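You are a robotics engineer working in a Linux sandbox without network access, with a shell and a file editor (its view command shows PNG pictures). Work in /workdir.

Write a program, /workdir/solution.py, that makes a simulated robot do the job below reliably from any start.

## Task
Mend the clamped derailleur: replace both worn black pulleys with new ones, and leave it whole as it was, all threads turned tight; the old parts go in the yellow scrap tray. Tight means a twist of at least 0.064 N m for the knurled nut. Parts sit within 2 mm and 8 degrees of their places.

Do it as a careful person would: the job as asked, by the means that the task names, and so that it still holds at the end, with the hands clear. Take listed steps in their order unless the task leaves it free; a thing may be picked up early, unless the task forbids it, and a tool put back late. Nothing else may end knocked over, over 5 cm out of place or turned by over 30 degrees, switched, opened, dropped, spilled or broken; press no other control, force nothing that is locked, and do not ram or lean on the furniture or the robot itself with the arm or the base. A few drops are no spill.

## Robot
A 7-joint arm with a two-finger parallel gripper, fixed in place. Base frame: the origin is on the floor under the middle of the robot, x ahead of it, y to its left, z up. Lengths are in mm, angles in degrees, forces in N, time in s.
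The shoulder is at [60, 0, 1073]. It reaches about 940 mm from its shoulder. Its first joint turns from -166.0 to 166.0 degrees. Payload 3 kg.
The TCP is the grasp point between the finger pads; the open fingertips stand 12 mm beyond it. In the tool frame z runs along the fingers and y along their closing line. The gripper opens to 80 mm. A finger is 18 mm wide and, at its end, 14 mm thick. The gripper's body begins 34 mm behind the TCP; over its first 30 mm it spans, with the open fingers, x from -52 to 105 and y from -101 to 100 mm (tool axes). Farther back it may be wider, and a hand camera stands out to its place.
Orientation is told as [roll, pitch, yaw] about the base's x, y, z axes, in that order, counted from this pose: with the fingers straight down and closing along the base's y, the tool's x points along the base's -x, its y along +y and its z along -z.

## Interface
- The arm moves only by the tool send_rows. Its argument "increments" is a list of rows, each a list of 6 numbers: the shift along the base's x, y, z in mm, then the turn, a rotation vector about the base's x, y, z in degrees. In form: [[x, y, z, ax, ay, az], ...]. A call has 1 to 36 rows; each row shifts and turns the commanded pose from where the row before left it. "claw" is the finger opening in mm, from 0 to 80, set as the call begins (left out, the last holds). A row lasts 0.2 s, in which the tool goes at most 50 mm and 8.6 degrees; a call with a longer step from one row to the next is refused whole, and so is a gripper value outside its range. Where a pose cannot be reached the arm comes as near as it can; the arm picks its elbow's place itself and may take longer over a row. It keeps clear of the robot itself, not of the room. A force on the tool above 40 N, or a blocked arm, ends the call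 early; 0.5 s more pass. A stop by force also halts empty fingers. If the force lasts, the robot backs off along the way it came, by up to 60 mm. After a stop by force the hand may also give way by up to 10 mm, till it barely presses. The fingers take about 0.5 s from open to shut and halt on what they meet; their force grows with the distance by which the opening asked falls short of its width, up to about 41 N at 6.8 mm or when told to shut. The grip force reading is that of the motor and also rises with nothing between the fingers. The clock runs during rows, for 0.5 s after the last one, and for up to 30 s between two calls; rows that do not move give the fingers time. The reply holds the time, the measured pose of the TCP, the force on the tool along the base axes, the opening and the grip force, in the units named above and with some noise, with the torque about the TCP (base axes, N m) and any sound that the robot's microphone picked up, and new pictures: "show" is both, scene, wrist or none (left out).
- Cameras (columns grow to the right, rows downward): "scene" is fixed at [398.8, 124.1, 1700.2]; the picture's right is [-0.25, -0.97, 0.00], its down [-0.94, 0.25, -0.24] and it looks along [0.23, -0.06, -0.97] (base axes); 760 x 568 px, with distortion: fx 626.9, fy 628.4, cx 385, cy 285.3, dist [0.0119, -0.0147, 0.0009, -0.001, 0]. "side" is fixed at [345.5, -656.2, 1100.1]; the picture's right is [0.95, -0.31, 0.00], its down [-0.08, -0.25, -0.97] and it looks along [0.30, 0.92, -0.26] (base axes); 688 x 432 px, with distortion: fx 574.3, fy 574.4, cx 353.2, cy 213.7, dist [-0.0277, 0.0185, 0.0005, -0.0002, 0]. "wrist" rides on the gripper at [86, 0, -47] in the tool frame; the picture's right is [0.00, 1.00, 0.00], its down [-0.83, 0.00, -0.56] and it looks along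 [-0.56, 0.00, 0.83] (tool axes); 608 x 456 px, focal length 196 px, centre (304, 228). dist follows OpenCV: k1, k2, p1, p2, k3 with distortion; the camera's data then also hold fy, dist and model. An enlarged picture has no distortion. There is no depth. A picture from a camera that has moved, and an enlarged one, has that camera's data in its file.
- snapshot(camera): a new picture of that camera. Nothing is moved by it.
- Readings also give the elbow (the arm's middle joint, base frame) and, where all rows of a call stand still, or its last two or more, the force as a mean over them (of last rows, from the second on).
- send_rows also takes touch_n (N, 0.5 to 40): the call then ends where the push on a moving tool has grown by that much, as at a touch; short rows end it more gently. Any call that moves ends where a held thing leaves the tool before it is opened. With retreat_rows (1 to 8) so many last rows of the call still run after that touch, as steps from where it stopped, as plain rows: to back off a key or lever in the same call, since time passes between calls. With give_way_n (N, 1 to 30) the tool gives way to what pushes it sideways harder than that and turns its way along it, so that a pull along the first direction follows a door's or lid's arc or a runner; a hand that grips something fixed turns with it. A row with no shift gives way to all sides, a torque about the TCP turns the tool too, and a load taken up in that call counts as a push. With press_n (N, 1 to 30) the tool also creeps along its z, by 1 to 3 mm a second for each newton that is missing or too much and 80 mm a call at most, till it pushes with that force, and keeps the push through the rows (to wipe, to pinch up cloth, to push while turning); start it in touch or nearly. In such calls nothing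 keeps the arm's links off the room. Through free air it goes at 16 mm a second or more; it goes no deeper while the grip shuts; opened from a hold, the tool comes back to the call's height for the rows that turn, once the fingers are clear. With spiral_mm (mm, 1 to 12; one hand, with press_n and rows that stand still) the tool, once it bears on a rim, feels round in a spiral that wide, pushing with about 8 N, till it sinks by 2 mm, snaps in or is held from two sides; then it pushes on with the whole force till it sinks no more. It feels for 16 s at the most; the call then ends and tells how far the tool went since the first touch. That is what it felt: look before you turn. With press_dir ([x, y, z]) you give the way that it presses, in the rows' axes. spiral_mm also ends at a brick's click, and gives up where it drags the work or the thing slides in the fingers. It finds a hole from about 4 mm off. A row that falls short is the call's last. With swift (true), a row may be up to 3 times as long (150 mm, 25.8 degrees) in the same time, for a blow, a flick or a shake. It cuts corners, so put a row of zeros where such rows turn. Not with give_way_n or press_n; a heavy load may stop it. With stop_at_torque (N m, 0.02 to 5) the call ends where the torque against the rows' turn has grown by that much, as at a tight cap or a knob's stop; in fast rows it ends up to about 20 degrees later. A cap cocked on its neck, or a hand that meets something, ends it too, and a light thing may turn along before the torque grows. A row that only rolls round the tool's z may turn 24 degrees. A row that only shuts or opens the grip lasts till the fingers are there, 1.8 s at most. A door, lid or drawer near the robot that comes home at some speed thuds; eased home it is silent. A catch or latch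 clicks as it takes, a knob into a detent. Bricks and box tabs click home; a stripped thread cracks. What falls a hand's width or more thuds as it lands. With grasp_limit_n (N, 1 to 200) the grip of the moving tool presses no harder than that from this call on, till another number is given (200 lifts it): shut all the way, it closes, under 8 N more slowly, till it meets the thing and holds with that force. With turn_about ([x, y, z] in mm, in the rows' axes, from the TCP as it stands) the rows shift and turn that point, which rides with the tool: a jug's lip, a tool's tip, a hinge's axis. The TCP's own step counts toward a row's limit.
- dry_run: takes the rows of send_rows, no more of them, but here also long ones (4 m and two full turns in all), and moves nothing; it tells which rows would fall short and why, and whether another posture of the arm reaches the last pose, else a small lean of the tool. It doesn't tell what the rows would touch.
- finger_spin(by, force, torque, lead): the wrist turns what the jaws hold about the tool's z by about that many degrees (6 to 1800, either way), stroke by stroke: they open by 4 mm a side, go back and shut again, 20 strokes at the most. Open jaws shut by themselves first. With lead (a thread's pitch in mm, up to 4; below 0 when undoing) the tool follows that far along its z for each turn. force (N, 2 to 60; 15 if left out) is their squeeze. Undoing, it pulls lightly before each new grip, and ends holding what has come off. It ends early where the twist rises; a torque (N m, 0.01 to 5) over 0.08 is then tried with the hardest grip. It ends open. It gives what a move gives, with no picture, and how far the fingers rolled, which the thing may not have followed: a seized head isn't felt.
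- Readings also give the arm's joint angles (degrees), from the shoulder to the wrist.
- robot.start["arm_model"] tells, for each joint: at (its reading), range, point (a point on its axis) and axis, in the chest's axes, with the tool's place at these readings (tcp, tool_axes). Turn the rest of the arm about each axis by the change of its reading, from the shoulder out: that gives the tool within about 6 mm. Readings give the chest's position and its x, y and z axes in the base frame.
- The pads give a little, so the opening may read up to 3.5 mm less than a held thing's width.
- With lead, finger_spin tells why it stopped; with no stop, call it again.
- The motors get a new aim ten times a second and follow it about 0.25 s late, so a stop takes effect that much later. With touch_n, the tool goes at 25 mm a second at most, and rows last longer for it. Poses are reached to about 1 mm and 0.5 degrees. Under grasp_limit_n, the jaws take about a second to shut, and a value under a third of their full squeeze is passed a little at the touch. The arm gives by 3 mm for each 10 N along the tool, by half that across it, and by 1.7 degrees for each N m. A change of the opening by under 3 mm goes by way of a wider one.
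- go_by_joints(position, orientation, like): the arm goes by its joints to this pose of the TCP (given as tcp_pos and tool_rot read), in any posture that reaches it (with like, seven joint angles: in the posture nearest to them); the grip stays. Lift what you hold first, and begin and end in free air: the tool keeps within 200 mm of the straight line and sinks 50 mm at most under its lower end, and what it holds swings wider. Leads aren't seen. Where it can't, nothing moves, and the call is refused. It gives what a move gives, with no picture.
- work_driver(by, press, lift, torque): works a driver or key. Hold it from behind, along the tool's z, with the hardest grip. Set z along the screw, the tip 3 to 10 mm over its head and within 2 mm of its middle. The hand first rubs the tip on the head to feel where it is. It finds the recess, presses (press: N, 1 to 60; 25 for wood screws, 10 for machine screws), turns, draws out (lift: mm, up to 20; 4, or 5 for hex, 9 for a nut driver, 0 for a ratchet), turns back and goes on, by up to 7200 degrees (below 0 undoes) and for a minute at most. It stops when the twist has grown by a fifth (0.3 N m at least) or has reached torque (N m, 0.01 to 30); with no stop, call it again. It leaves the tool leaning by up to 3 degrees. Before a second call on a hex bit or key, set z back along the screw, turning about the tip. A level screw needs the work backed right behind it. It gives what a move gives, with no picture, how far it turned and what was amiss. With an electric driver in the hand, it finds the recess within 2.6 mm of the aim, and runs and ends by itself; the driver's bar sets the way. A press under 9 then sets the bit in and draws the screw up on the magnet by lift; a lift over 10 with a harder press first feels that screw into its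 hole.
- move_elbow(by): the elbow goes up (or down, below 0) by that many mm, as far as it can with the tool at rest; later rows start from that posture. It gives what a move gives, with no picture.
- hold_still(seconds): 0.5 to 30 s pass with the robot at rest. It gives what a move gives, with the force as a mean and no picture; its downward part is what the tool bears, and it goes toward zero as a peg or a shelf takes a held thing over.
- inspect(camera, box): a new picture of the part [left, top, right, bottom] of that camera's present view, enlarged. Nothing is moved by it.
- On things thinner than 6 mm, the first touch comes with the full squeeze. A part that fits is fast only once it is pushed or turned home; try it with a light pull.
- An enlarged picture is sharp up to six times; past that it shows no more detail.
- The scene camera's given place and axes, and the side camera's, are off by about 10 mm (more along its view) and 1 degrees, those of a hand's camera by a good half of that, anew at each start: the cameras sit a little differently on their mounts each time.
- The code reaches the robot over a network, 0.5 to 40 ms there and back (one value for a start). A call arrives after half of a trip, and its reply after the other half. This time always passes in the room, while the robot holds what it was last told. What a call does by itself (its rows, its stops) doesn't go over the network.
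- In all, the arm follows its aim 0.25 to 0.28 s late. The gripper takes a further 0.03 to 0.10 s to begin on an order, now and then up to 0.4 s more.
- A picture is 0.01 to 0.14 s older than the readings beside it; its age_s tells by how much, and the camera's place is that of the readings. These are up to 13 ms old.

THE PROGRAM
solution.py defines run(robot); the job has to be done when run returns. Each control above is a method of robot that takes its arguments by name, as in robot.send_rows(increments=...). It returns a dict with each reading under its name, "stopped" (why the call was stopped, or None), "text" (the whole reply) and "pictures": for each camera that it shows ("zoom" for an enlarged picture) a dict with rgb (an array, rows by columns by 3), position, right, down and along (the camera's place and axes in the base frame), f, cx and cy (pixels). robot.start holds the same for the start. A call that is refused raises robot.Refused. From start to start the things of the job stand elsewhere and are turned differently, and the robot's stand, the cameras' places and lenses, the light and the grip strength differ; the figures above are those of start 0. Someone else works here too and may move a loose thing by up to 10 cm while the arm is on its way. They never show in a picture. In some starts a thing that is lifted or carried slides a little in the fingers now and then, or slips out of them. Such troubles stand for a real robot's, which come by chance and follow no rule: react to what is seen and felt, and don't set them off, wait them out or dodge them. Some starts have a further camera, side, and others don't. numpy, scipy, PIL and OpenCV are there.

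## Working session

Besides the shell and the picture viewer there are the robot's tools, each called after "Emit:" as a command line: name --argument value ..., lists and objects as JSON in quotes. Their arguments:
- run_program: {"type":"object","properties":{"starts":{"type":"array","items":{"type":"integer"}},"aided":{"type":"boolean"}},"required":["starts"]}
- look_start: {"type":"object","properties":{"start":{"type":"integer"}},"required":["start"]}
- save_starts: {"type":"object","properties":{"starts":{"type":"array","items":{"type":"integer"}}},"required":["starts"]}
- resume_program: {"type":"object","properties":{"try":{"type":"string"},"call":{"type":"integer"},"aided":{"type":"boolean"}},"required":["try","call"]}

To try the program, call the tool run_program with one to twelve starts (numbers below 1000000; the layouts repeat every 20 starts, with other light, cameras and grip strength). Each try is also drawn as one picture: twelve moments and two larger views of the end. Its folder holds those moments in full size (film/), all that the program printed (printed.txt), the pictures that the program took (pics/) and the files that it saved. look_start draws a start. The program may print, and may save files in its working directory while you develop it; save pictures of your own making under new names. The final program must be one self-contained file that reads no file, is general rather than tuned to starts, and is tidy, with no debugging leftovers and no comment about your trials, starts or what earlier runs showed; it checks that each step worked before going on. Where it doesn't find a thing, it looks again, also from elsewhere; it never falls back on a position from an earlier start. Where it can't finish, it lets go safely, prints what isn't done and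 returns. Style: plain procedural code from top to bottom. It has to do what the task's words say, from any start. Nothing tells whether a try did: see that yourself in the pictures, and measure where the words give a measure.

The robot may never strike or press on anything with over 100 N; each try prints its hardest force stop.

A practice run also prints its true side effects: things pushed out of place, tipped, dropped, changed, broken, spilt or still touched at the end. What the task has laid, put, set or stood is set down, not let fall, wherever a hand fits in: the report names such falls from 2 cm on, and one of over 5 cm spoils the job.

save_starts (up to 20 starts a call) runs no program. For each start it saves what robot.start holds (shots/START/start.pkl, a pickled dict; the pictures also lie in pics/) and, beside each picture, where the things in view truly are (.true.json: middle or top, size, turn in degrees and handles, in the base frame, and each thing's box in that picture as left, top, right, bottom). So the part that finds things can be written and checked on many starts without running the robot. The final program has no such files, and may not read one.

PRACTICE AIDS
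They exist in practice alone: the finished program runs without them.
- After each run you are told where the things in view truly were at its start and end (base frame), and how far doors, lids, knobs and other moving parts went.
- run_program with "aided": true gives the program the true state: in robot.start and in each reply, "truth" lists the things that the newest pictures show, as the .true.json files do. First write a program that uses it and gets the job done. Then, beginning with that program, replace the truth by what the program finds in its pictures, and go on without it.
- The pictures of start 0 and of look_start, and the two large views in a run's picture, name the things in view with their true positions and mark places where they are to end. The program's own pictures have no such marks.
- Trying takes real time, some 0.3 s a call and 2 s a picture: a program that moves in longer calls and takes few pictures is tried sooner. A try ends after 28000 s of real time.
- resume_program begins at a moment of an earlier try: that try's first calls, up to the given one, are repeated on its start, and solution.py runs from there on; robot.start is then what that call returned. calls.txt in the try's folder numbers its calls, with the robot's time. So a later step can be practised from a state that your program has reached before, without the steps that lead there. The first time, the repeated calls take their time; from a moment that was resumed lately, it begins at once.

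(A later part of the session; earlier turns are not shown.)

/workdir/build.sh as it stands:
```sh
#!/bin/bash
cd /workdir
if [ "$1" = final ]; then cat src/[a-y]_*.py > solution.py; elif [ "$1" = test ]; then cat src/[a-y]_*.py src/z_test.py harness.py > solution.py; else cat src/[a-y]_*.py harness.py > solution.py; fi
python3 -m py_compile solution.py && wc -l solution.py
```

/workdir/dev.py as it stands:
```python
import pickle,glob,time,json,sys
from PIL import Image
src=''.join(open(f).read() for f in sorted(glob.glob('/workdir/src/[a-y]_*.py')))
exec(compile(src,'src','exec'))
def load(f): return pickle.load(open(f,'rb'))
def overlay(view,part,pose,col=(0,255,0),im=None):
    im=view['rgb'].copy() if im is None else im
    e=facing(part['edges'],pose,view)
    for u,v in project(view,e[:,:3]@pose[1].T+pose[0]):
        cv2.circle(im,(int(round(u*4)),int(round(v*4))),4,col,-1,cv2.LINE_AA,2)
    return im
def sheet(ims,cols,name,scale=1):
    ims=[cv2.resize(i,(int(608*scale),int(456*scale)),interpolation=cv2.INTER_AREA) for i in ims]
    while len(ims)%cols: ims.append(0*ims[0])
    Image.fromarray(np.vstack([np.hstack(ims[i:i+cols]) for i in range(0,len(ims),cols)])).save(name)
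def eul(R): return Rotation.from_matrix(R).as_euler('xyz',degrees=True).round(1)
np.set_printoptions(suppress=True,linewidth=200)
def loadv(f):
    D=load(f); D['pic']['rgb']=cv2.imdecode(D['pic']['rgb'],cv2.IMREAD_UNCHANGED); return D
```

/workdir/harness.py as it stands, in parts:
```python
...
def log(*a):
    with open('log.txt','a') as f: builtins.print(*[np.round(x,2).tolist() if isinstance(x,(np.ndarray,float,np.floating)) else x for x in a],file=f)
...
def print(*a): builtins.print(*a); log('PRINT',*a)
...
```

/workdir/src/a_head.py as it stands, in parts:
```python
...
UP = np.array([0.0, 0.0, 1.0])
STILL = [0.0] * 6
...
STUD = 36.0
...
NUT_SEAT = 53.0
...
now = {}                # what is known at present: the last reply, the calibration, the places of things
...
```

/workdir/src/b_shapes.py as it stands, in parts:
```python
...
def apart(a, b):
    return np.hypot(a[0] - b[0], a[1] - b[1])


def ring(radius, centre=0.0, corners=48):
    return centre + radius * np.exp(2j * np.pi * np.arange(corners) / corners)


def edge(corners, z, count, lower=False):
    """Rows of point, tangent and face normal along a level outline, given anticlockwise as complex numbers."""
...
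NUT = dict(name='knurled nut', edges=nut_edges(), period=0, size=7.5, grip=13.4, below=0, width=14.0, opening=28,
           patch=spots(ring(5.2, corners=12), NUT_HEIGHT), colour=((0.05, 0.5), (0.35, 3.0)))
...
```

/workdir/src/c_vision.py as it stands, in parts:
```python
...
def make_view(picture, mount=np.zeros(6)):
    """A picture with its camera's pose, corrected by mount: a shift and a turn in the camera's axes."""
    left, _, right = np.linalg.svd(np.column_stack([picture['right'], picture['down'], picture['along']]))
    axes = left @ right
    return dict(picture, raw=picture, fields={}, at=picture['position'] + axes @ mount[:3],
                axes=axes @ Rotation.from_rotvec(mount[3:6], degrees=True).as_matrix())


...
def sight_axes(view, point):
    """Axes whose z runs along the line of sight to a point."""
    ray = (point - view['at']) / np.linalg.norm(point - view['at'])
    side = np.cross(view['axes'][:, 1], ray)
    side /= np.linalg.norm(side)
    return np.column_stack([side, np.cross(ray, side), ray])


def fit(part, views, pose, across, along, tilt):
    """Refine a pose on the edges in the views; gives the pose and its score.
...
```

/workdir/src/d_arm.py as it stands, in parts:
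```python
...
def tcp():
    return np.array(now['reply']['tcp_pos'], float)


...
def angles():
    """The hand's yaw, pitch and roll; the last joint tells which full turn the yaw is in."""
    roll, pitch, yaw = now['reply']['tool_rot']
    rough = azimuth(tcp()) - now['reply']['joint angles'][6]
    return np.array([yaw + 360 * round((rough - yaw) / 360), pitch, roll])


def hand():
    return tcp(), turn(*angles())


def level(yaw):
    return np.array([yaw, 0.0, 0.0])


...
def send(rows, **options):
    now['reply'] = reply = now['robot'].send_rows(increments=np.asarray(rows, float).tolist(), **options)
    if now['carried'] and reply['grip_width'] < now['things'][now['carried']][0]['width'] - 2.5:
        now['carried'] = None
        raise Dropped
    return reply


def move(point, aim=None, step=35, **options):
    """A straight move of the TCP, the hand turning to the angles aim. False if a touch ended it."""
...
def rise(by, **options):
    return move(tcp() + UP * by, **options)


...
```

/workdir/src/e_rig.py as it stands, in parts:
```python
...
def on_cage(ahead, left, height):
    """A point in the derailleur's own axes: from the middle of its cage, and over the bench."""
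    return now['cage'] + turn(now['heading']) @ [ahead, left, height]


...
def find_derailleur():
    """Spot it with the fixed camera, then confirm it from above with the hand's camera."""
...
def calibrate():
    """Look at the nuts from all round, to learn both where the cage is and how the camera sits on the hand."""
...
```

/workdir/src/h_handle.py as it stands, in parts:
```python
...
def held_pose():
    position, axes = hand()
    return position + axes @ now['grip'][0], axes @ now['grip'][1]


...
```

Emit:
resume_program --try "012_start1" --call 528 --aided true

```text
start 1: the program ran to its end; ended at 915 s after 184 calls; force stops 14, the hardest at 40 N; side effects: none; picture: runs/013_start1/film.png
truly, at the start (base frame, mm): cage plate middle [618.0, 195.0, 795.0], turned -90.0 degrees; new red pulley middle [544.0, 93.0, 762.0], turned -91.0 degrees; new red pulley middle [543.0, 17.0, 762.0], turned -91.0 degrees; knurled nut middle [618.0, 231.0, 798.0], turned -90.0 degrees; knurled nut middle [618.0, 159.0, 798.0], turned -90.0 degrees; worn black pulley middle [618.0, 231.0, 787.0], turned -90.0 degrees; worn black pulley middle [618.0, 159.0, 787.0], turned -90.0 degrees; yellow scrap tray top [658.0, 350.0, 744.0], turned -90.0 degrees
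truly, at the end (base frame, mm): cage plate middle [618.0, 196.0, 795.0], turned -90.0 degrees; new red pulley middle [618.0, 232.0, 787.0], turned -66.0 degrees; new red pulley middle [618.0, 160.0, 787.0], turned -148.0 degrees; knurled nut middle [509.0, 173.0, 745.0], turned 170.0 degrees; knurled nut middle [468.0, 246.0, 745.0], turned -135.0 degrees; worn black pulley middle [689.0, 346.0, 748.0], turned -84.0 degrees; worn black pulley middle [646.0, 344.0, 749.0], turned -90.0 degrees; yellow scrap tray top [658.0, 350.0, 744.0], turned -90.0 degrees; yellow scrap tray middle [658.0, 350.0, 753.0], turned -90.0 degrees; peg board middle [594.0, 54.0, 751.0], turned -91.0 degrees; leaflet middle [912.0, 171.0, 873.0], turned -92.0 degrees; shiny eighteen-tooth sprocket middle [606.0, -90.0, 785.0], turned -90.0 degrees; shiny twenty-five-tooth sprocket middle [655.0, -90.0, 799.0], turned -90.0 degrees; slotted block middle [653.0, -90.0, 751.0], turned -90.0 degrees; shiny fourteen-tooth sprocket middle [558.0, -90.0, 777.0], turned -90.0 degrees; shiny twenty-two-tooth sprocket middle [702.0, -90.0, 793.0], turned -90.0 degrees
d -3.8 Mz 0.16 stop
by -90 thr 0.13 per 23.5 turned -9.0 Mz 0.39 stop
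by -90 thr 0.11 per 23.5 turned -3.1 Mz 0.13 stop
by -90 thr 0.11 per 23.5 turned -0.0 Mz 0.15 stop
clock: 774.8
tcp_pos: [617.7, 231.4, 806.9]
tool_rot: [0.0, 0.0, 135.2]
ft_force: [-1.2, -1.3, 0.0]
moment: [0.08, 0.04, 0.15]
grip_width: 4.1
grip_force: 48.4
joint angles: [-40.9, 76.3, 74.5, 108.7, -81.5, 71.3, -70.7]
elbow: [348.8, -145.5, 1125.5]
joints allow a turn about the tool's z of: [190.0, -130.0]
chest position: [-0.1, 0.1, 1073.0]
chest axes: [[1.0, 0.0, 0.0], [0.0, 1.0, 0.0], [0.0, 0.0, 1.0]]
stops so far: 10, the hardest at 40 N
stopped in row 2: the torque grew by the amount asked; the commanded pose is now the measured one
by -40 thr 0.25 per 2 turned -39.6 Mz 0.12 -
by -40 thr 0.2 per 2 turned -39.9 Mz 0.06 -
by -40 thr 0.16 per 2 turned -2.0 Mz -0.05 stop
by -40 thr 0.13 per 2 turned -2.8 Mz -0.11 stop
by -40 thr 0.11 per 2 turned -0.8 Mz -0.12 stop
undo
by 30 thr 0.11 per 2 turned 1.1 Mz 0.12 stop
by 30 thr 0.11 per 2 turned 0.3 Mz 0.11 stop
by 30 thr 0.11 per 2 turned 0.3 Mz 0.1 stop
by 90 thr 0.11 per 23.5 turned 2.2 Mz -0.15 stop
by 90 thr 0.11 per 23.5 turned 4.2 Mz -0.2 stop
by 90 thr 0.11 per 23.5 turned 1.1 Mz -0.17 stop
by 90 thr 0.11 per 23.5 turned 1.6 Mz -0.11 stop
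by 90 thr 0.11 per 23.5 turned 3.6 Mz -0.08 stop
by 90 thr 0.11 per 23.5 turned 3.5 Mz -0.12 stop
by 90 thr 0.11 per 23.5 turned 1.0 Mz 0.15 stop
by 90 thr 0.11 per 23.5 turned 3.2 Mz -0.1 stop
by 90 thr 0.11 per 23.5 turned 3.2 Mz -0.06 stop
by 90 thr 0.11 per 23.5 turned 4.3 Mz -0.11 stop
on again
by -90 thr 0.12 per 23.5 turned -21.7 Mz -0.09 stop
by -90 thr 0.12 per 23.5 turned -8.1 Mz 0.34 stop
by -90 thr 0.12 per 23.5 turned -2.1 Mz 0.15 stop
by -90 thr 0.12 per 23.5 turned -16.7 Mz 0.06 stop
by -90 thr 0.12 per 23.5 turned -19.2 Mz 0.06 stop
by -90 thr 0.12 per 23.5 turned -7.6 Mz -0.02 stop
by -90 thr 0.12 per 23.5 turned -2.5 Mz 0.14 stop
by -90 thr 0.12 per 23.5 turned -22.0 Mz -0.06 stop
by -90 thr 0.12 per 23.5 turned -23.9 Mz -0.05 stop
by -90 thr 0.12 per 23.5 turned -1.9 Mz 0.21 stop
by -90 thr 0.12 per 23.5 turned -10.6 Mz 0.17 stop
by -90 thr 0.12 per 23.5 turned -4.2 Mz -0.02 stop
by -90 thr 0.12 per 23.5 turned -11.0 Mz 0.12 stop
by -90 thr 0.12 per 23.5 turned -3.3 Mz 0.11 stop
by -90 thr 0.12 per 23.5 turned -17.7 Mz 0.15 stop
by -90 thr 0.12 per 23.5 turned -2.8 Mz -0.09 stop
by -90 thr 0.12 per 23.5 turned -21.5 Mz 0.03 stop
by -90 thr 0.12 per 23.5 turned -2.5 Mz 0.07 stop
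```

```bash
cd /workdir && cat > src/z_test.py <<'EOF'
def stroke(left, start, by, thr, per=23.5, feed=-0.3, height=NUT_SEAT + 14):
    send([STILL], claw=21)
    move(on_cage(0, left, height), level(now['heading'] + start))
    send([STILL], claw=0)
    n = int(abs(by) / per) + 1
    r = send([[0, 0, feed / n, 0, 0, by / n]] * n, **({'stop_at_torque': thr} if thr else {}))
    log('EXP by', by, 'thr', thr, 'per', per, 'turned', round(angles()[0] - now['heading'] - start, 1), 'Mz', r['moment'][2], 'w', r['grip_width'], r['grip_force'], 'stop' if r['stopped'] else '-')
    return r


def run(robot):
    now.update(robot=robot, reply=robot.start, mount=np.zeros(6), things={}, carried=None)
    now['aim'] = angles()
    picture, (position, axes) = now['reply']['pictures']['wrist'], hand()
    now['camera'] = dict(picture, position=(picture['position'] - position) @ axes,
                         **{name: picture[name] @ axes for name in ('right', 'down', 'along')})
    find_derailleur()
    calibrate()
    move(on_cage(0, STUD, 90), level(now['heading'] + 45), claw=21)
    log('EXP undo')
    for k in range(6):
        stroke(STUD, 45, 90, 0, feed=0.2)
    log('EXP on again')
    for k in range(12):
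        stroke(STUD, 135, -90, 0.13)
    for thr in (0.3, 0.25, 0.2, 0.2, 0.16, 0.16, 0.11, 0.11):
        r = stroke(STUD, 135, -90, thr)
    for thr in (0.25, 0.2, 0.16, 0.13, 0.11):
        stroke(STUD, 135, -40, thr, per=3)
    for thr in (0, 0, 0):
        stroke(STUD, 135, -90, thr)
    for thr in (0, 0, 0):
        stroke(STUD, 135, -30, thr, per=3)
    log('EXP undo')
    for thr in (0.11, 0.13, 0.16, 0.2):
        stroke(STUD, 45, 30, thr, per=3, feed=0)
    for k in range(6):
        stroke(STUD, 45, 90, 0.11, feed=0.2)
    send([STILL], claw=21); rise(50)
EOF
./build.sh test
```

```text
1175 solution.py
```

Emit:
run_program --starts '[1,12,0]' --aided true

```text
start 1: the program ran to its end; ended at 329 s after 227 calls; force stops 2, the hardest at 40 N; side effects: none; picture: runs/014_start1/film.png
truly, at the start (base frame, mm): cage plate middle [618.0, 195.0, 795.0], turned -90.0 degrees; new red pulley middle [544.0, 93.0, 762.0], turned -91.0 degrees; new red pulley middle [543.0, 17.0, 762.0], turned -91.0 degrees; knurled nut middle [618.0, 231.0, 798.0], turned -90.0 degrees; knurled nut middle [618.0, 159.0, 798.0], turned -90.0 degrees; worn black pulley middle [618.0, 231.0, 787.0], turned -90.0 degrees; worn black pulley middle [618.0, 159.0, 787.0], turned -90.0 degrees; yellow scrap tray top [658.0, 350.0, 744.0], turned -90.0 degrees
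truly, at the end (base frame, mm): cage plate middle [618.0, 196.0, 795.0], turned -89.0 degrees; new red pulley middle [544.0, 93.0, 762.0], turned -91.0 degrees; new red pulley middle [543.0, 17.0, 762.0], turned -91.0 degrees; knurled nut middle [618.0, 231.0, 800.0], turned -177.0 degrees; knurled nut middle [618.0, 159.0, 798.0], turned -90.0 degrees; worn black pulley middle [618.0, 232.0, 787.0], turned -89.0 degrees; worn black pulley middle [618.0, 159.0, 787.0], turned -89.0 degrees; yellow scrap tray top [658.0, 350.0, 744.0], turned -90.0 degrees; yellow scrap tray middle [658.0, 350.0, 753.0], turned -90.0 degrees; peg board middle [594.0, 54.0, 751.0], turned -91.0 degrees; leaflet middle [912.0, 171.0, 873.0], turned -92.0 degrees; shiny twenty-five-tooth sprocket middle [655.0, -90.0, 799.0], turned -90.0 degrees; shiny eighteen-tooth sprocket middle [606.0, -90.0, 785.0], turned -90.0 degrees; shiny fourteen-tooth sprocket middle [558.0, -90.0, 777.0], turned -90.0 degrees; shiny twenty-two-tooth sprocket middle [702.0, -90.0, 793.0], turned -90.0 degrees; slotted block middle [653.0, -90.0, 751.0], turned -90.0 degrees

start 12: the program ran to its end; ended at 329 s after 227 calls; force stops 1, the hardest at 40 N; side effects: none; picture: runs/014_start12/film.png
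truly, at the start (base frame, mm): cage plate middle [618.0, 395.0, 795.0], turned -90.0 degrees; new red pulley middle [579.0, 283.0, 762.0], turned -84.0 degrees; new red pulley middle [588.0, 208.0, 762.0], turned -84.0 degrees; knurled nut middle [618.0, 431.0, 798.0], turned -90.0 degrees; knurled nut middle [618.0, 359.0, 798.0], turned -90.0 degrees; worn black pulley middle [618.0, 431.0, 787.0], turned -90.0 degrees; worn black pulley middle [618.0, 359.0, 787.0], turned -90.0 degrees; yellow scrap tray top [571.0, 498.0, 747.0], turned 98.0 degrees; sprocket spacer middle [557.0, -12.0, 767.0], turned -90.0 degrees; shiny fourteen-tooth sprocket middle [558.0, 110.0, 777.0], turned -90.0 degrees; lockring middle [553.0, -100.0, 747.0], turned -90.0 degrees; sprocket spacer middle [621.0, -12.0, 767.0], turned -90.0 degrees; shiny eighteen-tooth sprocket middle [606.0, 110.0, 785.0], turned -90.0 degrees; axle end cap middle [553.0, -180.0, 750.0], turned -90.0 degrees; shiny twenty-five-tooth sprocket middle [655.0, 110.0, 799.0], turned -90.0 degrees; peg board middle [653.0, -12.0, 754.0], turned -90.0 degrees
truly, at the end (base frame, mm): cage plate middle [618.0, 395.0, 795.0], turned -90.0 degrees; new red pulley middle [579.0, 283.0, 762.0], turned -84.0 degrees; new red pulley middle [588.0, 208.0, 762.0], turned -84.0 degrees; knurled nut middle [618.0, 431.0, 799.0], turned 56.0 degrees; knurled nut middle [618.0, 359.0, 798.0], turned -90.0 degrees; worn black pulley middle [618.0, 431.0, 787.0], turned -90.0 degrees; worn black pulley middle [618.0, 359.0, 787.0], turned -90.0 degrees; yellow scrap tray top [571.0, 498.0, 747.0], turned 98.0 degrees; yellow scrap tray middle [571.0, 499.0, 756.0], turned 98.0 degrees; peg board middle [633.0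, 251.0, 751.0], turned -84.0 degrees; leaflet middle [916.0, 381.0, 873.0], turned -94.0 degrees; shiny twenty-five-tooth sprocket middle [655.0, 110.0, 799.0], turned -90.0 degrees; shiny eighteen-tooth sprocket middle [606.0, 110.0, 785.0], turned -90.0 degrees; shiny fourteen-tooth sprocket middle [558.0, 110.0, 777.0], turned -90.0 degrees; shiny twenty-two-tooth sprocket middle [702.0, 110.0, 793.0], turned -90.0 degrees; slotted block middle [653.0, 110.0, 751.0], turned -90.0 degrees

start 0: the program ran to its end; ended at 320 s after 227 calls; force stops 0; side effects: none; picture: runs/014_start0/film.png
truly, at the start (base frame, mm): cage plate middle [668.0, 95.0, 795.0], turned -90.0 degrees; new red pulley middle [536.0, -18.0, 762.0], turned -89.0 degrees; new red pulley middle [537.0, -94.0, 762.0], turned -89.0 degrees; knurled nut middle [668.0, 131.0, 798.0], turned -90.0 degrees; knurled nut middle [668.0, 59.0, 798.0], turned -90.0 degrees; worn black pulley middle [668.0, 131.0, 787.0], turned -90.0 degrees; worn black pulley middle [668.0, 59.0, 787.0], turned -90.0 degrees; yellow scrap tray top [639.0, 225.0, 747.0], turned -5.0 degrees; yellow scrap tray middle [639.0, 226.0, 756.0], turned -5.0 degrees
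truly, at the end (base frame, mm): cage plate middle [668.0, 95.0, 795.0], turned -90.0 degrees; new red pulley middle [536.0, -18.0, 762.0], turned -89.0 degrees; new red pulley middle [537.0, -94.0, 762.0], turned -89.0 degrees; knurled nut middle [668.0, 131.0, 800.0], turned -149.0 degrees; knurled nut middle [668.0, 59.0, 798.0], turned -90.0 degrees; worn black pulley middle [668.0, 131.0, 787.0], turned -90.0 degrees; worn black pulley middle [668.0, 59.0, 787.0], turned -90.0 degrees; yellow scrap tray top [639.0, 225.0, 747.0], turned -5.0 degrees; yellow scrap tray middle [639.0, 226.0, 756.0], turned -5.0 degrees; peg board middle [586.0, -55.0, 751.0], turned -89.0 degrees; leaflet middle [946.0, 48.0, 873.0], turned -91.0 degrees; shiny twenty-five-tooth sprocket middle [705.0, -190.0, 799.0], turned -90.0 degrees; shiny eighteen-tooth sprocket middle [656.0, -190.0, 785.0], turned -90.0 degrees; shiny fourteen-tooth sprocket middle [608.0, -190.0, 777.0], turned -90.0 degrees; shiny twenty-two-tooth sprocket middle [753.0, -190.0, 793.0], turned -90.0 degrees; slotted block middle [703.0, -190.0, 751.0], turned -90.0 degrees
```

```bash
cd /workdir && d=$(ls -d runs/*_start12 | tail -1); n=${d%_start12}; paste <(grep EXP ${n}_start1/log.txt | cut -d' ' -f2-) <(grep EXP ${n}_start12/log.txt | cut -d' ' -f9-) <(grep EXP ${n}_start0/log.txt | cut -d' ' -f9-)
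```

```text
undo		
by 90 thr 0 per 23.5 turned 89.9 Mz -0.01 w 14.0 47.7 -	90.1 Mz -0.02 w 13.8 44.9 -	90.3 Mz 0.0 w 13.8 40.9 -
by 90 thr 0 per 23.5 turned 89.2 Mz -0.01 w 14.0 47.6 -	90.2 Mz -0.02 w 14.1 44.1 -	90.3 Mz -0.01 w 14.4 41.0 -
by 90 thr 0 per 23.5 turned 90.4 Mz 0.01 w 14.0 48.3 -	89.8 Mz 0.02 w 14.0 45.0 -	89.9 Mz 0.01 w 14.0 40.8 -
by 90 thr 0 per 23.5 turned 90.0 Mz 0.01 w 14.2 47.7 -	89.8 Mz -0.02 w 13.9 45.0 -	90.6 Mz 0.0 w 13.7 41.7 -
by 90 thr 0 per 23.5 turned 89.8 Mz 0.04 w 13.9 48.7 -	90.2 Mz -0.02 w 14.2 45.0 -	89.4 Mz 0.06 w 13.9 41.1 -
by 90 thr 0 per 23.5 turned 89.9 Mz 0.01 w 13.9 48.3 -	90.1 Mz 0.05 w 13.7 45.0 -	90.0 Mz -0.01 w 13.5 40.7 -
on again		
by -90 thr 0.13 per 23.5 turned -89.6 Mz 0.05 w 13.7 47.9 -	-90.5 Mz -0.04 w 14.2 44.6 -	-90.0 Mz 0.0 w 13.9 40.5 -
by -90 thr 0.13 per 23.5 turned -89.8 Mz 0.0 w 13.6 47.9 -	-89.4 Mz 0.01 w 13.9 45.2 -	-90.2 Mz 0.02 w 13.8 41.1 -
by -90 thr 0.13 per 23.5 turned -90.0 Mz 0.04 w 13.8 47.5 -	-90.1 Mz 0.0 w 13.8 45.1 -	-90.4 Mz 0.01 w 13.9 40.9 -
by -90 thr 0.13 per 23.5 turned -89.9 Mz -0.02 w 13.7 48.2 -	-89.8 Mz -0.02 w 13.4 44.9 -	-89.4 Mz 0.01 w 13.4 41.1 -
by -90 thr 0.13 per 23.5 turned -90.0 Mz 0.03 w 13.6 47.8 -	-90.3 Mz 0.0 w 13.8 45.3 -	-89.8 Mz -0.05 w 14.2 40.8 -
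by -90 thr 0.13 per 23.5 turned -89.8 Mz 0.02 w 13.9 47.7 -	-89.9 Mz -0.01 w 13.6 45.6 -	-89.9 Mz 0.0 w 13.6 41.2 -
by -90 thr 0.13 per 23.5 turned -90.2 Mz 0.06 w 14.0 47.7 -	-90.2 Mz -0.01 w 13.9 44.7 -	-26.8 Mz 0.04 w 14.0 40.6 stop
by -90 thr 0.13 per 23.5 turned -2.9 Mz 0.04 w 14.9 5.0 stop	-90.9 Mz 0.0 w 15.0 0.8 -	-12.8 Mz 0.05 w 14.1 41.0 stop
by -90 thr 0.13 per 23.5 turned -90.1 Mz 0.02 w 13.7 48.0 -	-89.9 Mz 0.0 w 14.0 44.5 -	-26.0 Mz 0.09 w 13.8 40.6 stop
by -90 thr 0.13 per 23.5 turned -89.9 Mz 0.01 w 13.3 48.7 -	-90.3 Mz -0.01 w 13.8 45.0 -	-13.7 Mz 0.02 w 13.8 41.0 stop
by -90 thr 0.13 per 23.5 turned -90.4 Mz 0.0 w 13.5 48.2 -	-90.0 Mz 0.07 w 13.9 44.5 -	-23.7 Mz 0.03 w 14.1 41.2 stop
by -90 thr 0.13 per 23.5 turned -89.8 Mz -0.01 w 13.4 48.3 -	-14.0 Mz 0.05 w 14.1 45.3 stop	-15.9 Mz 0.07 w 13.8 40.7 stop
by -90 thr 0.3 per 23.5 turned -90.3 Mz -0.01 w 13.5 47.6 -	-89.8 Mz 0.15 w 13.8 45.2 -	-89.8 Mz 0.16 w 13.8 40.7 -
by -90 thr 0.25 per 23.5 turned -89.8 Mz 0.05 w 13.7 48.0 -	-34.9 Mz 0.05 w 14.0 44.5 stop	-38.3 Mz 0.07 w 14.1 40.8 stop
by -90 thr 0.2 per 23.5 turned -23.8 Mz 0.09 w 13.7 47.6 stop	-28.8 Mz 0.08 w 14.0 44.7 stop	-31.8 Mz 0.1 w 14.0 40.9 stop
by -90 thr 0.2 per 23.5 turned -30.1 Mz 0.07 w 13.7 47.4 stop	-28.8 Mz 0.1 w 13.7 45.0 stop	-30.7 Mz 0.09 w 13.9 41.0 stop
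by -90 thr 0.16 per 23.5 turned -19.2 Mz 0.0 w 13.8 47.3 stop	-20.0 Mz 0.07 w 14.0 45.2 stop	-29.5 Mz 0.11 w 13.6 41.5 stop
by -90 thr 0.16 per 23.5 turned -22.4 Mz 0.06 w 13.9 48.0 stop	-19.7 Mz 0.0 w 14.0 44.2 stop	-24.3 Mz 0.09 w 14.2 40.6 stop
by -90 thr 0.11 per 23.5 turned -27.4 Mz 0.0 w 13.8 48.2 stop	-24.1 Mz 0.07 w 13.7 45.5 stop	-10.5 Mz 0.07 w 13.5 41.3 stop
by -90 thr 0.11 per 23.5 turned -19.5 Mz 0.05 w 14.0 47.5 stop	-10.7 Mz 0.01 w 13.9 44.6 stop	-13.7 Mz 0.07 w 13.9 41.1 stop
by -40 thr 0.25 per 3 turned -39.8 Mz 0.16 w 13.8 47.7 -	-39.7 Mz 0.16 w 13.7 45.3 -	-40.1 Mz 0.14 w 14.1 41.0 -
by -40 thr 0.2 per 3 turned -33.2 Mz -0.04 w 13.9 48.1 stop	-33.0 Mz -0.06 w 14.1 45.1 stop	-34.8 Mz -0.03 w 13.9 40.5 stop
by -40 thr 0.16 per 3 turned -33.6 Mz -0.09 w 13.7 48.0 stop	-14.1 Mz -0.1 w 13.6 45.0 stop	-14.5 Mz -0.04 w 13.8 41.4 stop
by -40 thr 0.13 per 3 turned -2.0 Mz -0.05 w 13.8 47.9 stop	-1.9 Mz -0.04 w 13.9 44.7 stop	-32.5 Mz -0.02 w 14.2 41.0 stop
by -40 thr 0.11 per 3 turned -1.6 Mz -0.04 w 13.8 48.3 stop	-1.8 Mz 0.01 w 13.7 45.1 stop	-0.7 Mz -0.03 w 13.9 40.9 stop
by -90 thr 0 per 23.5 turned -89.8 Mz 0.06 w 13.9 48.5 -	-90.0 Mz 0.07 w 13.8 44.9 -	-90.0 Mz 0.05 w 14.1 40.8 -
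by -90 thr 0 per 23.5 turned -90.0 Mz 0.14 w 13.9 47.8 -	-89.9 Mz 0.06 w 13.9 45.6 -	-90.1 Mz 0.08 w 14.2 40.5 -
by -90 thr 0 per 23.5 turned -89.9 Mz 0.01 w 14.0 48.4 -	-89.8 Mz 0.09 w 13.9 44.7 -	-89.8 Mz 0.04 w 14.1 41.1 -
by -30 thr 0 per 3 turned -29.9 Mz 0.16 w 13.9 48.0 -	-29.8 Mz 0.03 w 13.8 45.1 -	-30.2 Mz 0.13 w 14.0 40.7 -
by -30 thr 0 per 3 turned -29.9 Mz 0.09 w 13.5 48.0 -	-29.8 Mz 0.11 w 13.7 44.8 -	-30.1 Mz 0.08 w 14.0 41.3 -
by -30 thr 0 per 3 turned -30.0 Mz 0.05 w 13.5 48.0 -	-30.1 Mz 0.12 w 13.9 44.9 -	-30.0 Mz 0.11 w 13.9 40.8 -
undo		
by 30 thr 0.11 per 3 turned 1.7 Mz 0.04 w 13.9 47.8 stop	1.9 Mz 0.06 w 13.9 45.1 stop	30.0 Mz 0.02 w 13.9 41.7 -
by 30 thr 0.13 per 3 turned 30.1 Mz 0.02 w 14.0 47.8 -	29.7 Mz -0.03 w 13.7 45.1 -	30.1 Mz 0.0 w 14.1 41.3 -
by 30 thr 0.16 per 3 turned 29.6 Mz 0.01 w 13.9 48.7 -	29.9 Mz 0.0 w 14.0 45.1 -	30.0 Mz 0.01 w 13.8 40.7 -
by 30 thr 0.2 per 3 turned 30.5 Mz 0.01 w 13.9 48.2 -	30.1 Mz -0.01 w 13.4 45.0 -	29.9 Mz -0.01 w 14.0 40.8 -
by 90 thr 0.11 per 23.5 turned 90.1 Mz 0.01 w 14.0 47.9 -	90.6 Mz -0.03 w 14.2 44.7 -	90.2 Mz -0.03 w 13.9 40.7 -
by 90 thr 0.11 per 23.5 turned 90.3 Mz 0.04 w 14.0 48.0 -	90.1 Mz -0.01 w 13.9 44.8 -	90.2 Mz -0.03 w 13.7 41.5 -
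by 90 thr 0.11 per 23.5 turned 90.3 Mz 0.03 w 13.9 47.9 -	89.5 Mz 0.02 w 13.9 45.0 -	90.1 Mz 0.0 w 14.1 40.5 -
by 90 thr 0.11 per 23.5 turned 90.2 Mz 0.01 w 14.2 48.0 -	89.8 Mz -0.01 w 13.8 45.0 -	90.3 Mz -0.04 w 14.1 41.0 -
by 90 thr 0.11 per 23.5 turned 90.5 Mz 0.03 w 14.0 48.0 -	89.9 Mz 0.01 w 13.9 44.5 -	90.4 Mz -0.02 w 14.1 41.0 -
by 90 thr 0.11 per 23.5 turned 90.2 Mz 0.02 w 13.8 48.6 -	90.0 Mz 0.0 w 14.1 44.6 -	89.4 Mz -0.01 w 14.0 41.0 -
```

```bash
cd /workdir && for s in 1 12; do grep -n -B7 -A6 "passed its limit" runs/014_start$s/log.txt | cut -c1-170; echo ======; done
```

```text
181-#82 stroke 117.6 618.6 231.8 806.7 r 0.2 0.0 45.2 F 0.29 0.03 -0.05 Mz 0.02 w 21.1 g 0.1
182-#83 stroke/move 120.3 611.6 231.4 805.6 r -0.3 1.1 135.6 F 11.8 7.1 1.7 Mz 0.0 w 22.0 g 6.9
183-#84 stroke 121.3 614.0 234.8 806.5 r -0.6 1.2 135.5 F 16.36 12.61 1.16 Mz 0.12 w 13.5 g 47.5
184-#85 stroke 123.0 617.4 230.8 806.9 r -0.2 -0.1 45.4 F 25.7 8.8 0.7 Mz 0.02 w 13.9 g 47.7
185-EXP by -90 thr 0.13 per 23.5 turned -89.8 Mz 0.02 w 13.9 47.7 -
186-#86 stroke 124.6 617.4 230.8 806.9 r -0.3 -0.1 45.5 F 0.1 -0.02 0.33 Mz 0.0 w 20.7 g 0.1
187-#87 stroke/move 127.4 612.1 231.4 805.8 r 0.2 1.3 135.1 F 11.1 8.5 1.6 Mz 0.02 w 21.9 g 7.0
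188:#88 stroke 128.1 614.8 234.5 807.0 r -0.5 1.4 135.2 F 15.18 10.43 0.97 Mz 0.02 w 14.0 g 47.9 stopped in row 1: the force on the tool passed its limit at 40 N (the rea
189-#89 stroke 129.4 620.9 234.1 806.7 r -0.7 0.6 45.0 F 19.9 3.5 -7.9 Mz 0.06 w 14.0 g 47.7
190-EXP by -90 thr 0.13 per 23.5 turned -90.2 Mz 0.06 w 14.0 47.7 -
191-#90 stroke 131.5 621.0 234.1 806.7 r -0.8 0.6 45.0 F 0.03 -0.03 -0.14 Mz 0.05 w 20.6 g 0.0
192-#91 stroke/move 134.2 612.2 232.0 807.8 r 0.2 0.9 135.8 F 4.0 3.5 -0.6 Mz 0.02 w 21.3 g 2.2
193:#92 stroke 135.0 614.1 234.8 808.6 r -0.5 1.1 135.8 F 5.88 4.3 0.24 Mz 0.04 w 13.8 g 48.1 stopped in row 1: the force on the tool passed its limit at 40 N (the readin
194-#93 stroke 135.8 614.3 235.2 808.9 r -0.5 1.1 132.3 F 0.8 -0.4 1.4 Mz 0.04 w 14.9 g 5.0 stopped in row 2: the held thing left the tool
195-EXP by -90 thr 0.13 per 23.5 turned -2.9 Mz 0.04 w 14.9 5.0 stop
196-#94 stroke 136.7 613.4 234.5 807.6 r -0.5 1.1 131.9 F 0.52 0.23 0.77 Mz -0.03 w 20.5 g 0.0
197-#95 stroke/move 137.5 618.1 231.2 807.8 r 0.3 -0.1 135.3 F -0.8 -0.3 -0.7 Mz 0.01 w 20.5 g 0.1
198-#96 stroke 138.4 618.0 231.0 807.8 r 0.2 -0.2 135.2 F -0.19 -0.43 0.01 Mz 0.01 w 13.7 g 47.7
199-#97 stroke 139.7 617.6 231.1 807.6 r 0.0 -0.2 45.1 F -2.3 0.6 1.7 Mz 0.02 w 13.7 g 48.0
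======
186-#86 stroke 124.5 618.2 431.7 806.9 r 0.1 -0.4 45.4 F 0.38 -0.2 0.43 Mz 0.0 w 20.9 g 0.0
187-#87 stroke/move 127.3 614.9 428.6 805.7 r -0.3 1.4 134.7 F 8.5 6.9 -1.4 Mz -0.03 w 22.1 g 5.2
188-#88 stroke 128.2 617.3 431.8 806.8 r -0.4 1.1 134.6 F 17.46 13.22 -0.35 Mz 0.0 w 13.9 g 45.1
189-#89 stroke 129.6 617.5 431.2 807.0 r 0.0 0.2 44.9 F 18.7 12.7 0.8 Mz -0.01 w 13.9 g 44.7
190-EXP by -90 thr 0.13 per 23.5 turned -90.2 Mz -0.01 w 13.9 44.7 -
191-#90 stroke 131.4 617.4 431.1 806.9 r 0.0 0.3 45.2 F 0.18 -0.19 -0.12 Mz 0.0 w 21.8 g 0.2
192-#91 stroke/move 134.1 614.2 428.9 806.0 r -0.2 0.8 134.4 F 8.9 7.5 0.2 Mz 0.01 w 22.6 g 5.7
193:#92 stroke 134.9 616.8 431.9 806.8 r -1.2 0.8 134.8 F 11.76 9.94 -1.85 Mz 0.02 w 13.7 g 44.8 stopped in row 1: the force on the tool passed its limit at 40 N (the rea
194-#93 stroke 136.3 616.8 430.6 807.0 r -1.3 0.5 44.2 F 0.6 -2.2 -0.6 Mz 0.0 w 15.0 g 0.8
195-EXP by -90 thr 0.13 per 23.5 turned -90.9 Mz 0.0 w 15.0 0.8 -
196-#94 stroke 137.0 616.0 431.2 807.0 r -1.1 0.6 44.5 F 0.25 -0.36 -0.02 Mz -0.01 w 21.4 g 0.1
197-#95 stroke/move 139.8 619.1 431.0 807.4 r -0.2 0.2 135.2 F -0.2 0.7 0.4 Mz 0.04 w 21.4 g 0.0
198-#96 stroke 140.7 618.0 430.8 807.0 r -0.1 0.2 135.2 F -1.35 -1.36 0.36 Mz 0.03 w 14.0 g 44.7
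199-#97 stroke 142.1 617.3 430.8 807.0 r 0.1 0.3 45.2 F -4.4 -5.4 1.0 Mz 0.0 w 14.0 g 44.5
======
```

```bash
cd /workdir && cat > t19.py <<'EOF'
from dev import *
for d in sys.argv[1:]:
    print(d)
    for f in sorted(glob.glob(d+'/v*.pkl'))[::5]:
        D=load(f); r=D['r']; print(f[-8:-4],D['who'][-28:].ljust(28),np.round(r['tcp_pos']),round(r['tool_rot'][2]),np.round(r['joint angles']),np.round(r['elbow']))
EOF
python3 t19.py runs/012_start1 runs/012_start12
```

```text
runs/012_start1
0001 take_stock/find_derailleur   [ 255.  294. 1022.] 0 [ 56. -32.   0. 157.   0.  54.  56.] [   4.  -78. 1386.]
0016 take_stock/calibrate/look    [618. 195. 840.] -80 [ 50.  32. -31. 117.  26.  38.  82.] [ 239.  143. 1306.]
0031 take_stock/calibrate/look    [618. 195. 840.] 90 [ 13.  27.   6. 118.  -5.  35. -68.] [ 268.   60. 1313.]
0106 find/look_closely/look       [495. 203. 831.] 90 [ -3.  17.  26. 141. -17.  25. -53.] [ 226.   30. 1351.]
0197 find/look_closely/look       [467. 246. 832.] 90 [ -0.  17.  29. 141. -20.  25. -45.] [ 220.   38. 1353.]
0234 find/look_closely/look       [618. 231. 832.] 90 [ -3.  33.  26. 115. -23.  37. -52.] [ 296.   23. 1298.]
0262 find/look_closely/look       [619. 159. 832.] 90 [-10.  30.  25. 120. -22.  35. -60.] [ 284.   -2. 1313.]
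0293 find/look_closely/look       [541.  95. 833.] 90 [-18.  18.  27. 138. -19.  26. -65.] [ 235.  -18. 1348.]
0331 find/look_closely/look       [548.  87. 833.] 0 [  1.  17.   8. 138.  -5.  25.  14.] [ 229.   17. 1352.]
0364 find/look_closely/look       [412. 193. 842.] 0 [ 12.   4.  16. 156.  -3.  20.  31.] [ 155.   46. 1383.]
0402 find/look_closely/look       [466. 191. 831.] 0 [ 19.  12.   5. 147.  -4.  21.  28.] [ 192.   56. 1365.]
runs/012_start12
0001 take_stock/find_derailleur   [ 412.  -21. 1043.] 0 [ -2. -33.  -1. 155.  -1.  58.  -3.] [ -46.    5. 1383.]
0016 take_stock/calibrate/look    [617. 394. 829.] -80 [ 38.  41.  -2.  95.   2.  44. 115.] [ 276.  160. 1260.]
0031 take_stock/calibrate/look    [618. 396. 841.] 90 [ 10.  45.  29.  94. -27.  48. -39.] [ 322.   90. 1247.]
0176 set_down/measure_grip/look   [468. 339. 797.] 90 [  6.  30.  31. 129. -32.  28. -28.] [ 276.   65. 1312.]
0219 find/look_closely/look       [413. 394. 843.] 90 [ 10.  24.  37. 130. -27.  32. -23.] [ 240.   81. 1332.]
0254 find/look_closely/look       [600. 503. 832.] 145 [ 16.  58.  38.  76. -37.  58. -85.] [ 334.  136. 1184.]
0288 find/look_closely/look       [573. 503. 898.] 83 [ 21.  45.  31.  84. -26.  58. -25.] [ 300.  137. 1244.]
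0324 slip_on/measure_grip/look    [618. 430. 825.] 90 [ 15.  49.  28.  88. -28.  50. -37.] [ 330.  110. 1222.]
0356 slip_on/measure_grip/look    [617. 359. 824.] 90 [ 12.  42.  23. 100. -23.  44. -44.] [ 312.   86. 1260.]
0392 slip_on/measure_grip/look    [616. 396. 831.] 90 [ 17.  43.  21.  95. -20.  46. -43.] [ 313.  108. 1252.]
0428 slip_on/measure_grip/look    [618. 433. 828.] 91 [ 20.  47.  21.  88. -20.  49. -42.] [ 316.  128. 1229.]
0579 slip_on/measure_grip/look    [618. 360. 830.] 91 [ 17.  40.  18. 100. -16.  43. -48.] [ 304.  100. 1264.]
0657 find/look_closely/look       [548. 500. 832.] 0 [42. 44.  5. 90. -4. 46. 48.] [ 260.  188. 1244.]
```

```bash
cd /workdir && cat > t20.py <<'EOF'
from dev import *
ims=[]
for d in ('runs/012_start0','runs/012_start1','runs/012_start12'):
    for f in sorted(glob.glob(d+'/v*.pkl')):
        D=load(f)
        if 'measure_grip' in D['who'] and 'nut' in (D['now']['carried'] or ''):
            D=loadv(f); now.clear(); now.update(D['now']); now['reply']=D['r']
            S=load(d+'/state.pkl'); position,axes=hand()
            cam=dict(S['camera'], position=position + axes @ S['camera']['position'], **{name: axes @ S['camera'][name] for name in ('right', 'down', 'along')})
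            view=make_view(dict(cam,**{n:D['pic'][n] for n in('rgb','f','cx','cy')}),now['mount'])
            exp=held_pose()
            out=[]
            for dx in (-3,-1.5,0,1.5,3):
                ray=sight_axes(view,exp[0]+UP*8)[:,2]
                p,s=fit(NUT,[view],(exp[0]+ray*dx,exp[1]),0.5,0.01,1.0); out.append(round(float(s),2))
            p,s=fit(NUT,[view],exp,0.5,0.01,1.0)
            print(f[-22:],now['grip'][0].round(1),((p[0]-position)@axes).round(1),out)
            ims.append(overlay(view,NUT,p) if len(ims)%2 else view['rgb'])
sheet(ims,4,'pics/m11.png',.62)
EOF
python3 t20.py
```

```text
s/012_start0/v0101.pkl [  1.5  -0.  -12.7] [  0.9   0.1 -13.7] [0.45, 0.5, 0.55, 0.56, 0.55]
s/012_start0/v0169.pkl [  0.    0.  -12.9] [  0.7   0.2 -12. ] [0.43, 0.49, 0.51, 0.55, 0.56]
s/012_start0/v0416.pkl [  0.7  -0.  -14.4] [  0.8   0.1 -14.1] [0.36, 0.4, 0.41, 0.42, 0.42]
s/012_start1/v0120.pkl [  0.2  -0.  -13.6] [  0.6   0.  -13.2] [0.45, 0.48, 0.54, 0.58, 0.57]
s/012_start1/v0188.pkl [  0.4   0.  -12.7] [  0.3  -0.2 -12.9] [0.47, 0.47, 0.52, 0.57, 0.57]
s/012_start1/v0424.pkl [ -0.4   0.  -13.6] [  0.3   0.2 -12.7] [0.35, 0.37, 0.37, 0.43, 0.46]
/012_start12/v0102.pkl [ -0.4   0.  -12.7] [ -0.4  -0.1 -12.6] [0.44, 0.47, 0.47, 0.48, 0.5]
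/012_start12/v0176.pkl [ -0.7  -0.  -12.7] [ -0.9   0.1 -12.6] [0.41, 0.4, 0.43, 0.48, 0.51]
/012_start12/v0428.pkl [ -0.7  -0.  -12.4] [ -1.1   0.  -12.8] [0.4, 0.43, 0.44, 0.5, 0.53]
/012_start12/v0579.pkl [  0.3   0.  -13.3] [  0.3   0.1 -13.3] [0.43, 0.44, 0.48, 0.54, 0.53]
```

View /workdir/pics/m11.png

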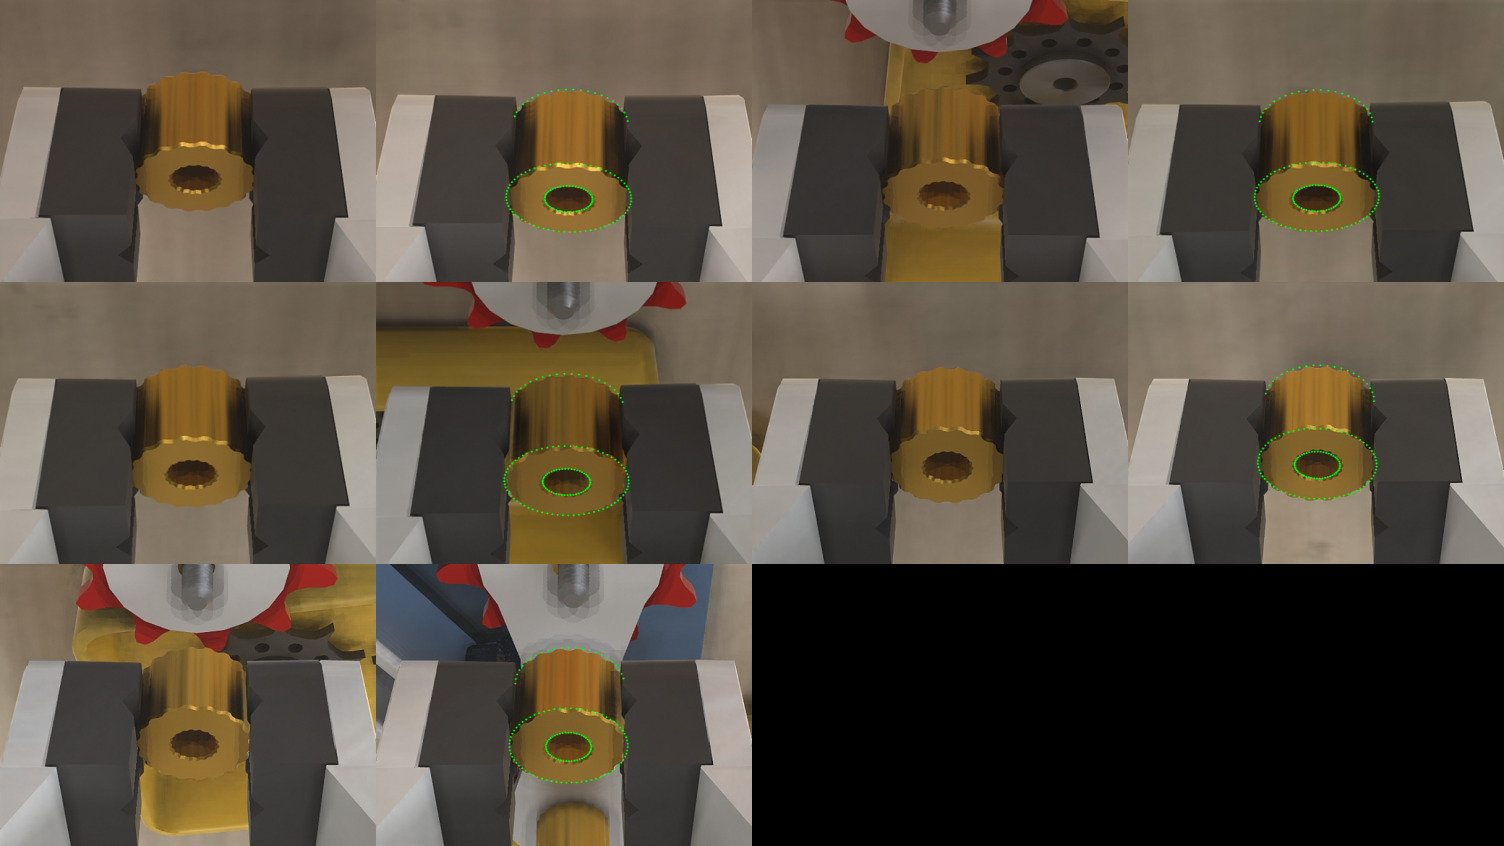

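```bash
cd /workdir && cat >> dev.py <<'EOF'
def restore(f):
    D=loadv(f); S=load(f.rsplit('/',1)[0]+'/state.pkl'); now.clear(); now.update(S); now.update(D['now']); now['reply']=D['r']
    position,axes=hand()
    cam=dict(S['camera'], position=position + axes @ S['camera']['position'], **{name: axes @ S['camera'][name] for name in ('right', 'down', 'along')})
    return D,make_view(dict(cam,**{n:D['pic'][n] for n in('rgb','f','cx','cy')}),now['mount'])
EOF
cat > t21.py <<'EOF'
from dev import *
data=[]
for d in ('runs/012_start0','runs/012_start1','runs/012_start12'):
    for f in sorted(glob.glob(d+'/v*.pkl')):
        D=load(f)
        if 'measure_grip' in D['who'] and 'nut' in (D['now']['carried'] or ''):
            D,view=restore(f); p,s=fit(NUT,[view],held_pose(),0.5,0.01,1.0); data.append(('h',view,p))
        elif 'pick/look' in D['who'] or 'look_closely' in D['who']:
            D,view=restore(f)
            for t in D['truth']:
                if t['name']=='knurled nut' and 'centre' in t and t['tilt']<3 and t['centre'][2]==745 and apart(t['centre'],tcp())<6:
                    p,s=fit(NUT,[view],(np.array([*t['centre'][:2],740.]),np.eye(3)),0.7,0.01,0.01)
                    if s>.4: data.append(('b',view,p))
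print(len(data))
for kind in 'hb':
  sel=[x for x in data if x[0]==kind]
  for name,rs,mk in (('top',np.arange(6.9,7.7,.1),lambda r:edge(ring(r),10,70)),('hole',np.arange(2.3,3.2,.1),lambda r:edge(ring(r),10,50))):
    out=[]
    for r in rs:
        out.append(np.mean([fit(dict(NUT,edges=mk(r)),[v],p,0.2,0.001,0.001)[1] for _,v,p in sel]))
    print(kind,len(sel),name,dict(zip(rs.round(2).tolist(),np.round(out,2).tolist())))
EOF
python3 t21.py
```

```text
26
h 10 top {6.9: 0.3700000047683716, 7.0: 0.41999998688697815, 7.1: 0.4399999976158142, 7.2: 0.4399999976158142, 7.3: 0.4099999964237213, 7.4: 0.4099999964237213, 7.5: 0.4099999964237213, 7.6: 0.3799999952316284}
h 10 hole {2.3: 0.3499999940395355, 2.4: 0.3700000047683716, 2.5: 0.4000000059604645, 2.6: 0.47999998927116394, 2.7: 0.6100000143051147, 2.8: 0.6800000071525574, 2.9: 0.6700000166893005, 3.0: 0.6100000143051147, 3.1: 0.5099999904632568, 3.2: 0.4699999988079071}
b 16 top {6.9: 0.25999999046325684, 7.0: 0.3100000023841858, 7.1: 0.3400000035762787, 7.2: 0.38999998569488525, 7.3: 0.4399999976158142, 7.4: 0.49000000953674316, 7.5: 0.5099999904632568, 7.6: 0.5}
b 16 hole {2.3: 0.3100000023841858, 2.4: 0.30000001192092896, 2.5: 0.3100000023841858, 2.6: 0.3400000035762787, 2.7: 0.41999998688697815, 2.8: 0.5299999713897705, 2.9: 0.5899999737739563, 3.0: 0.5799999833106995, 3.1: 0.5099999904632568, 3.2: 0.4000000059604645}
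```

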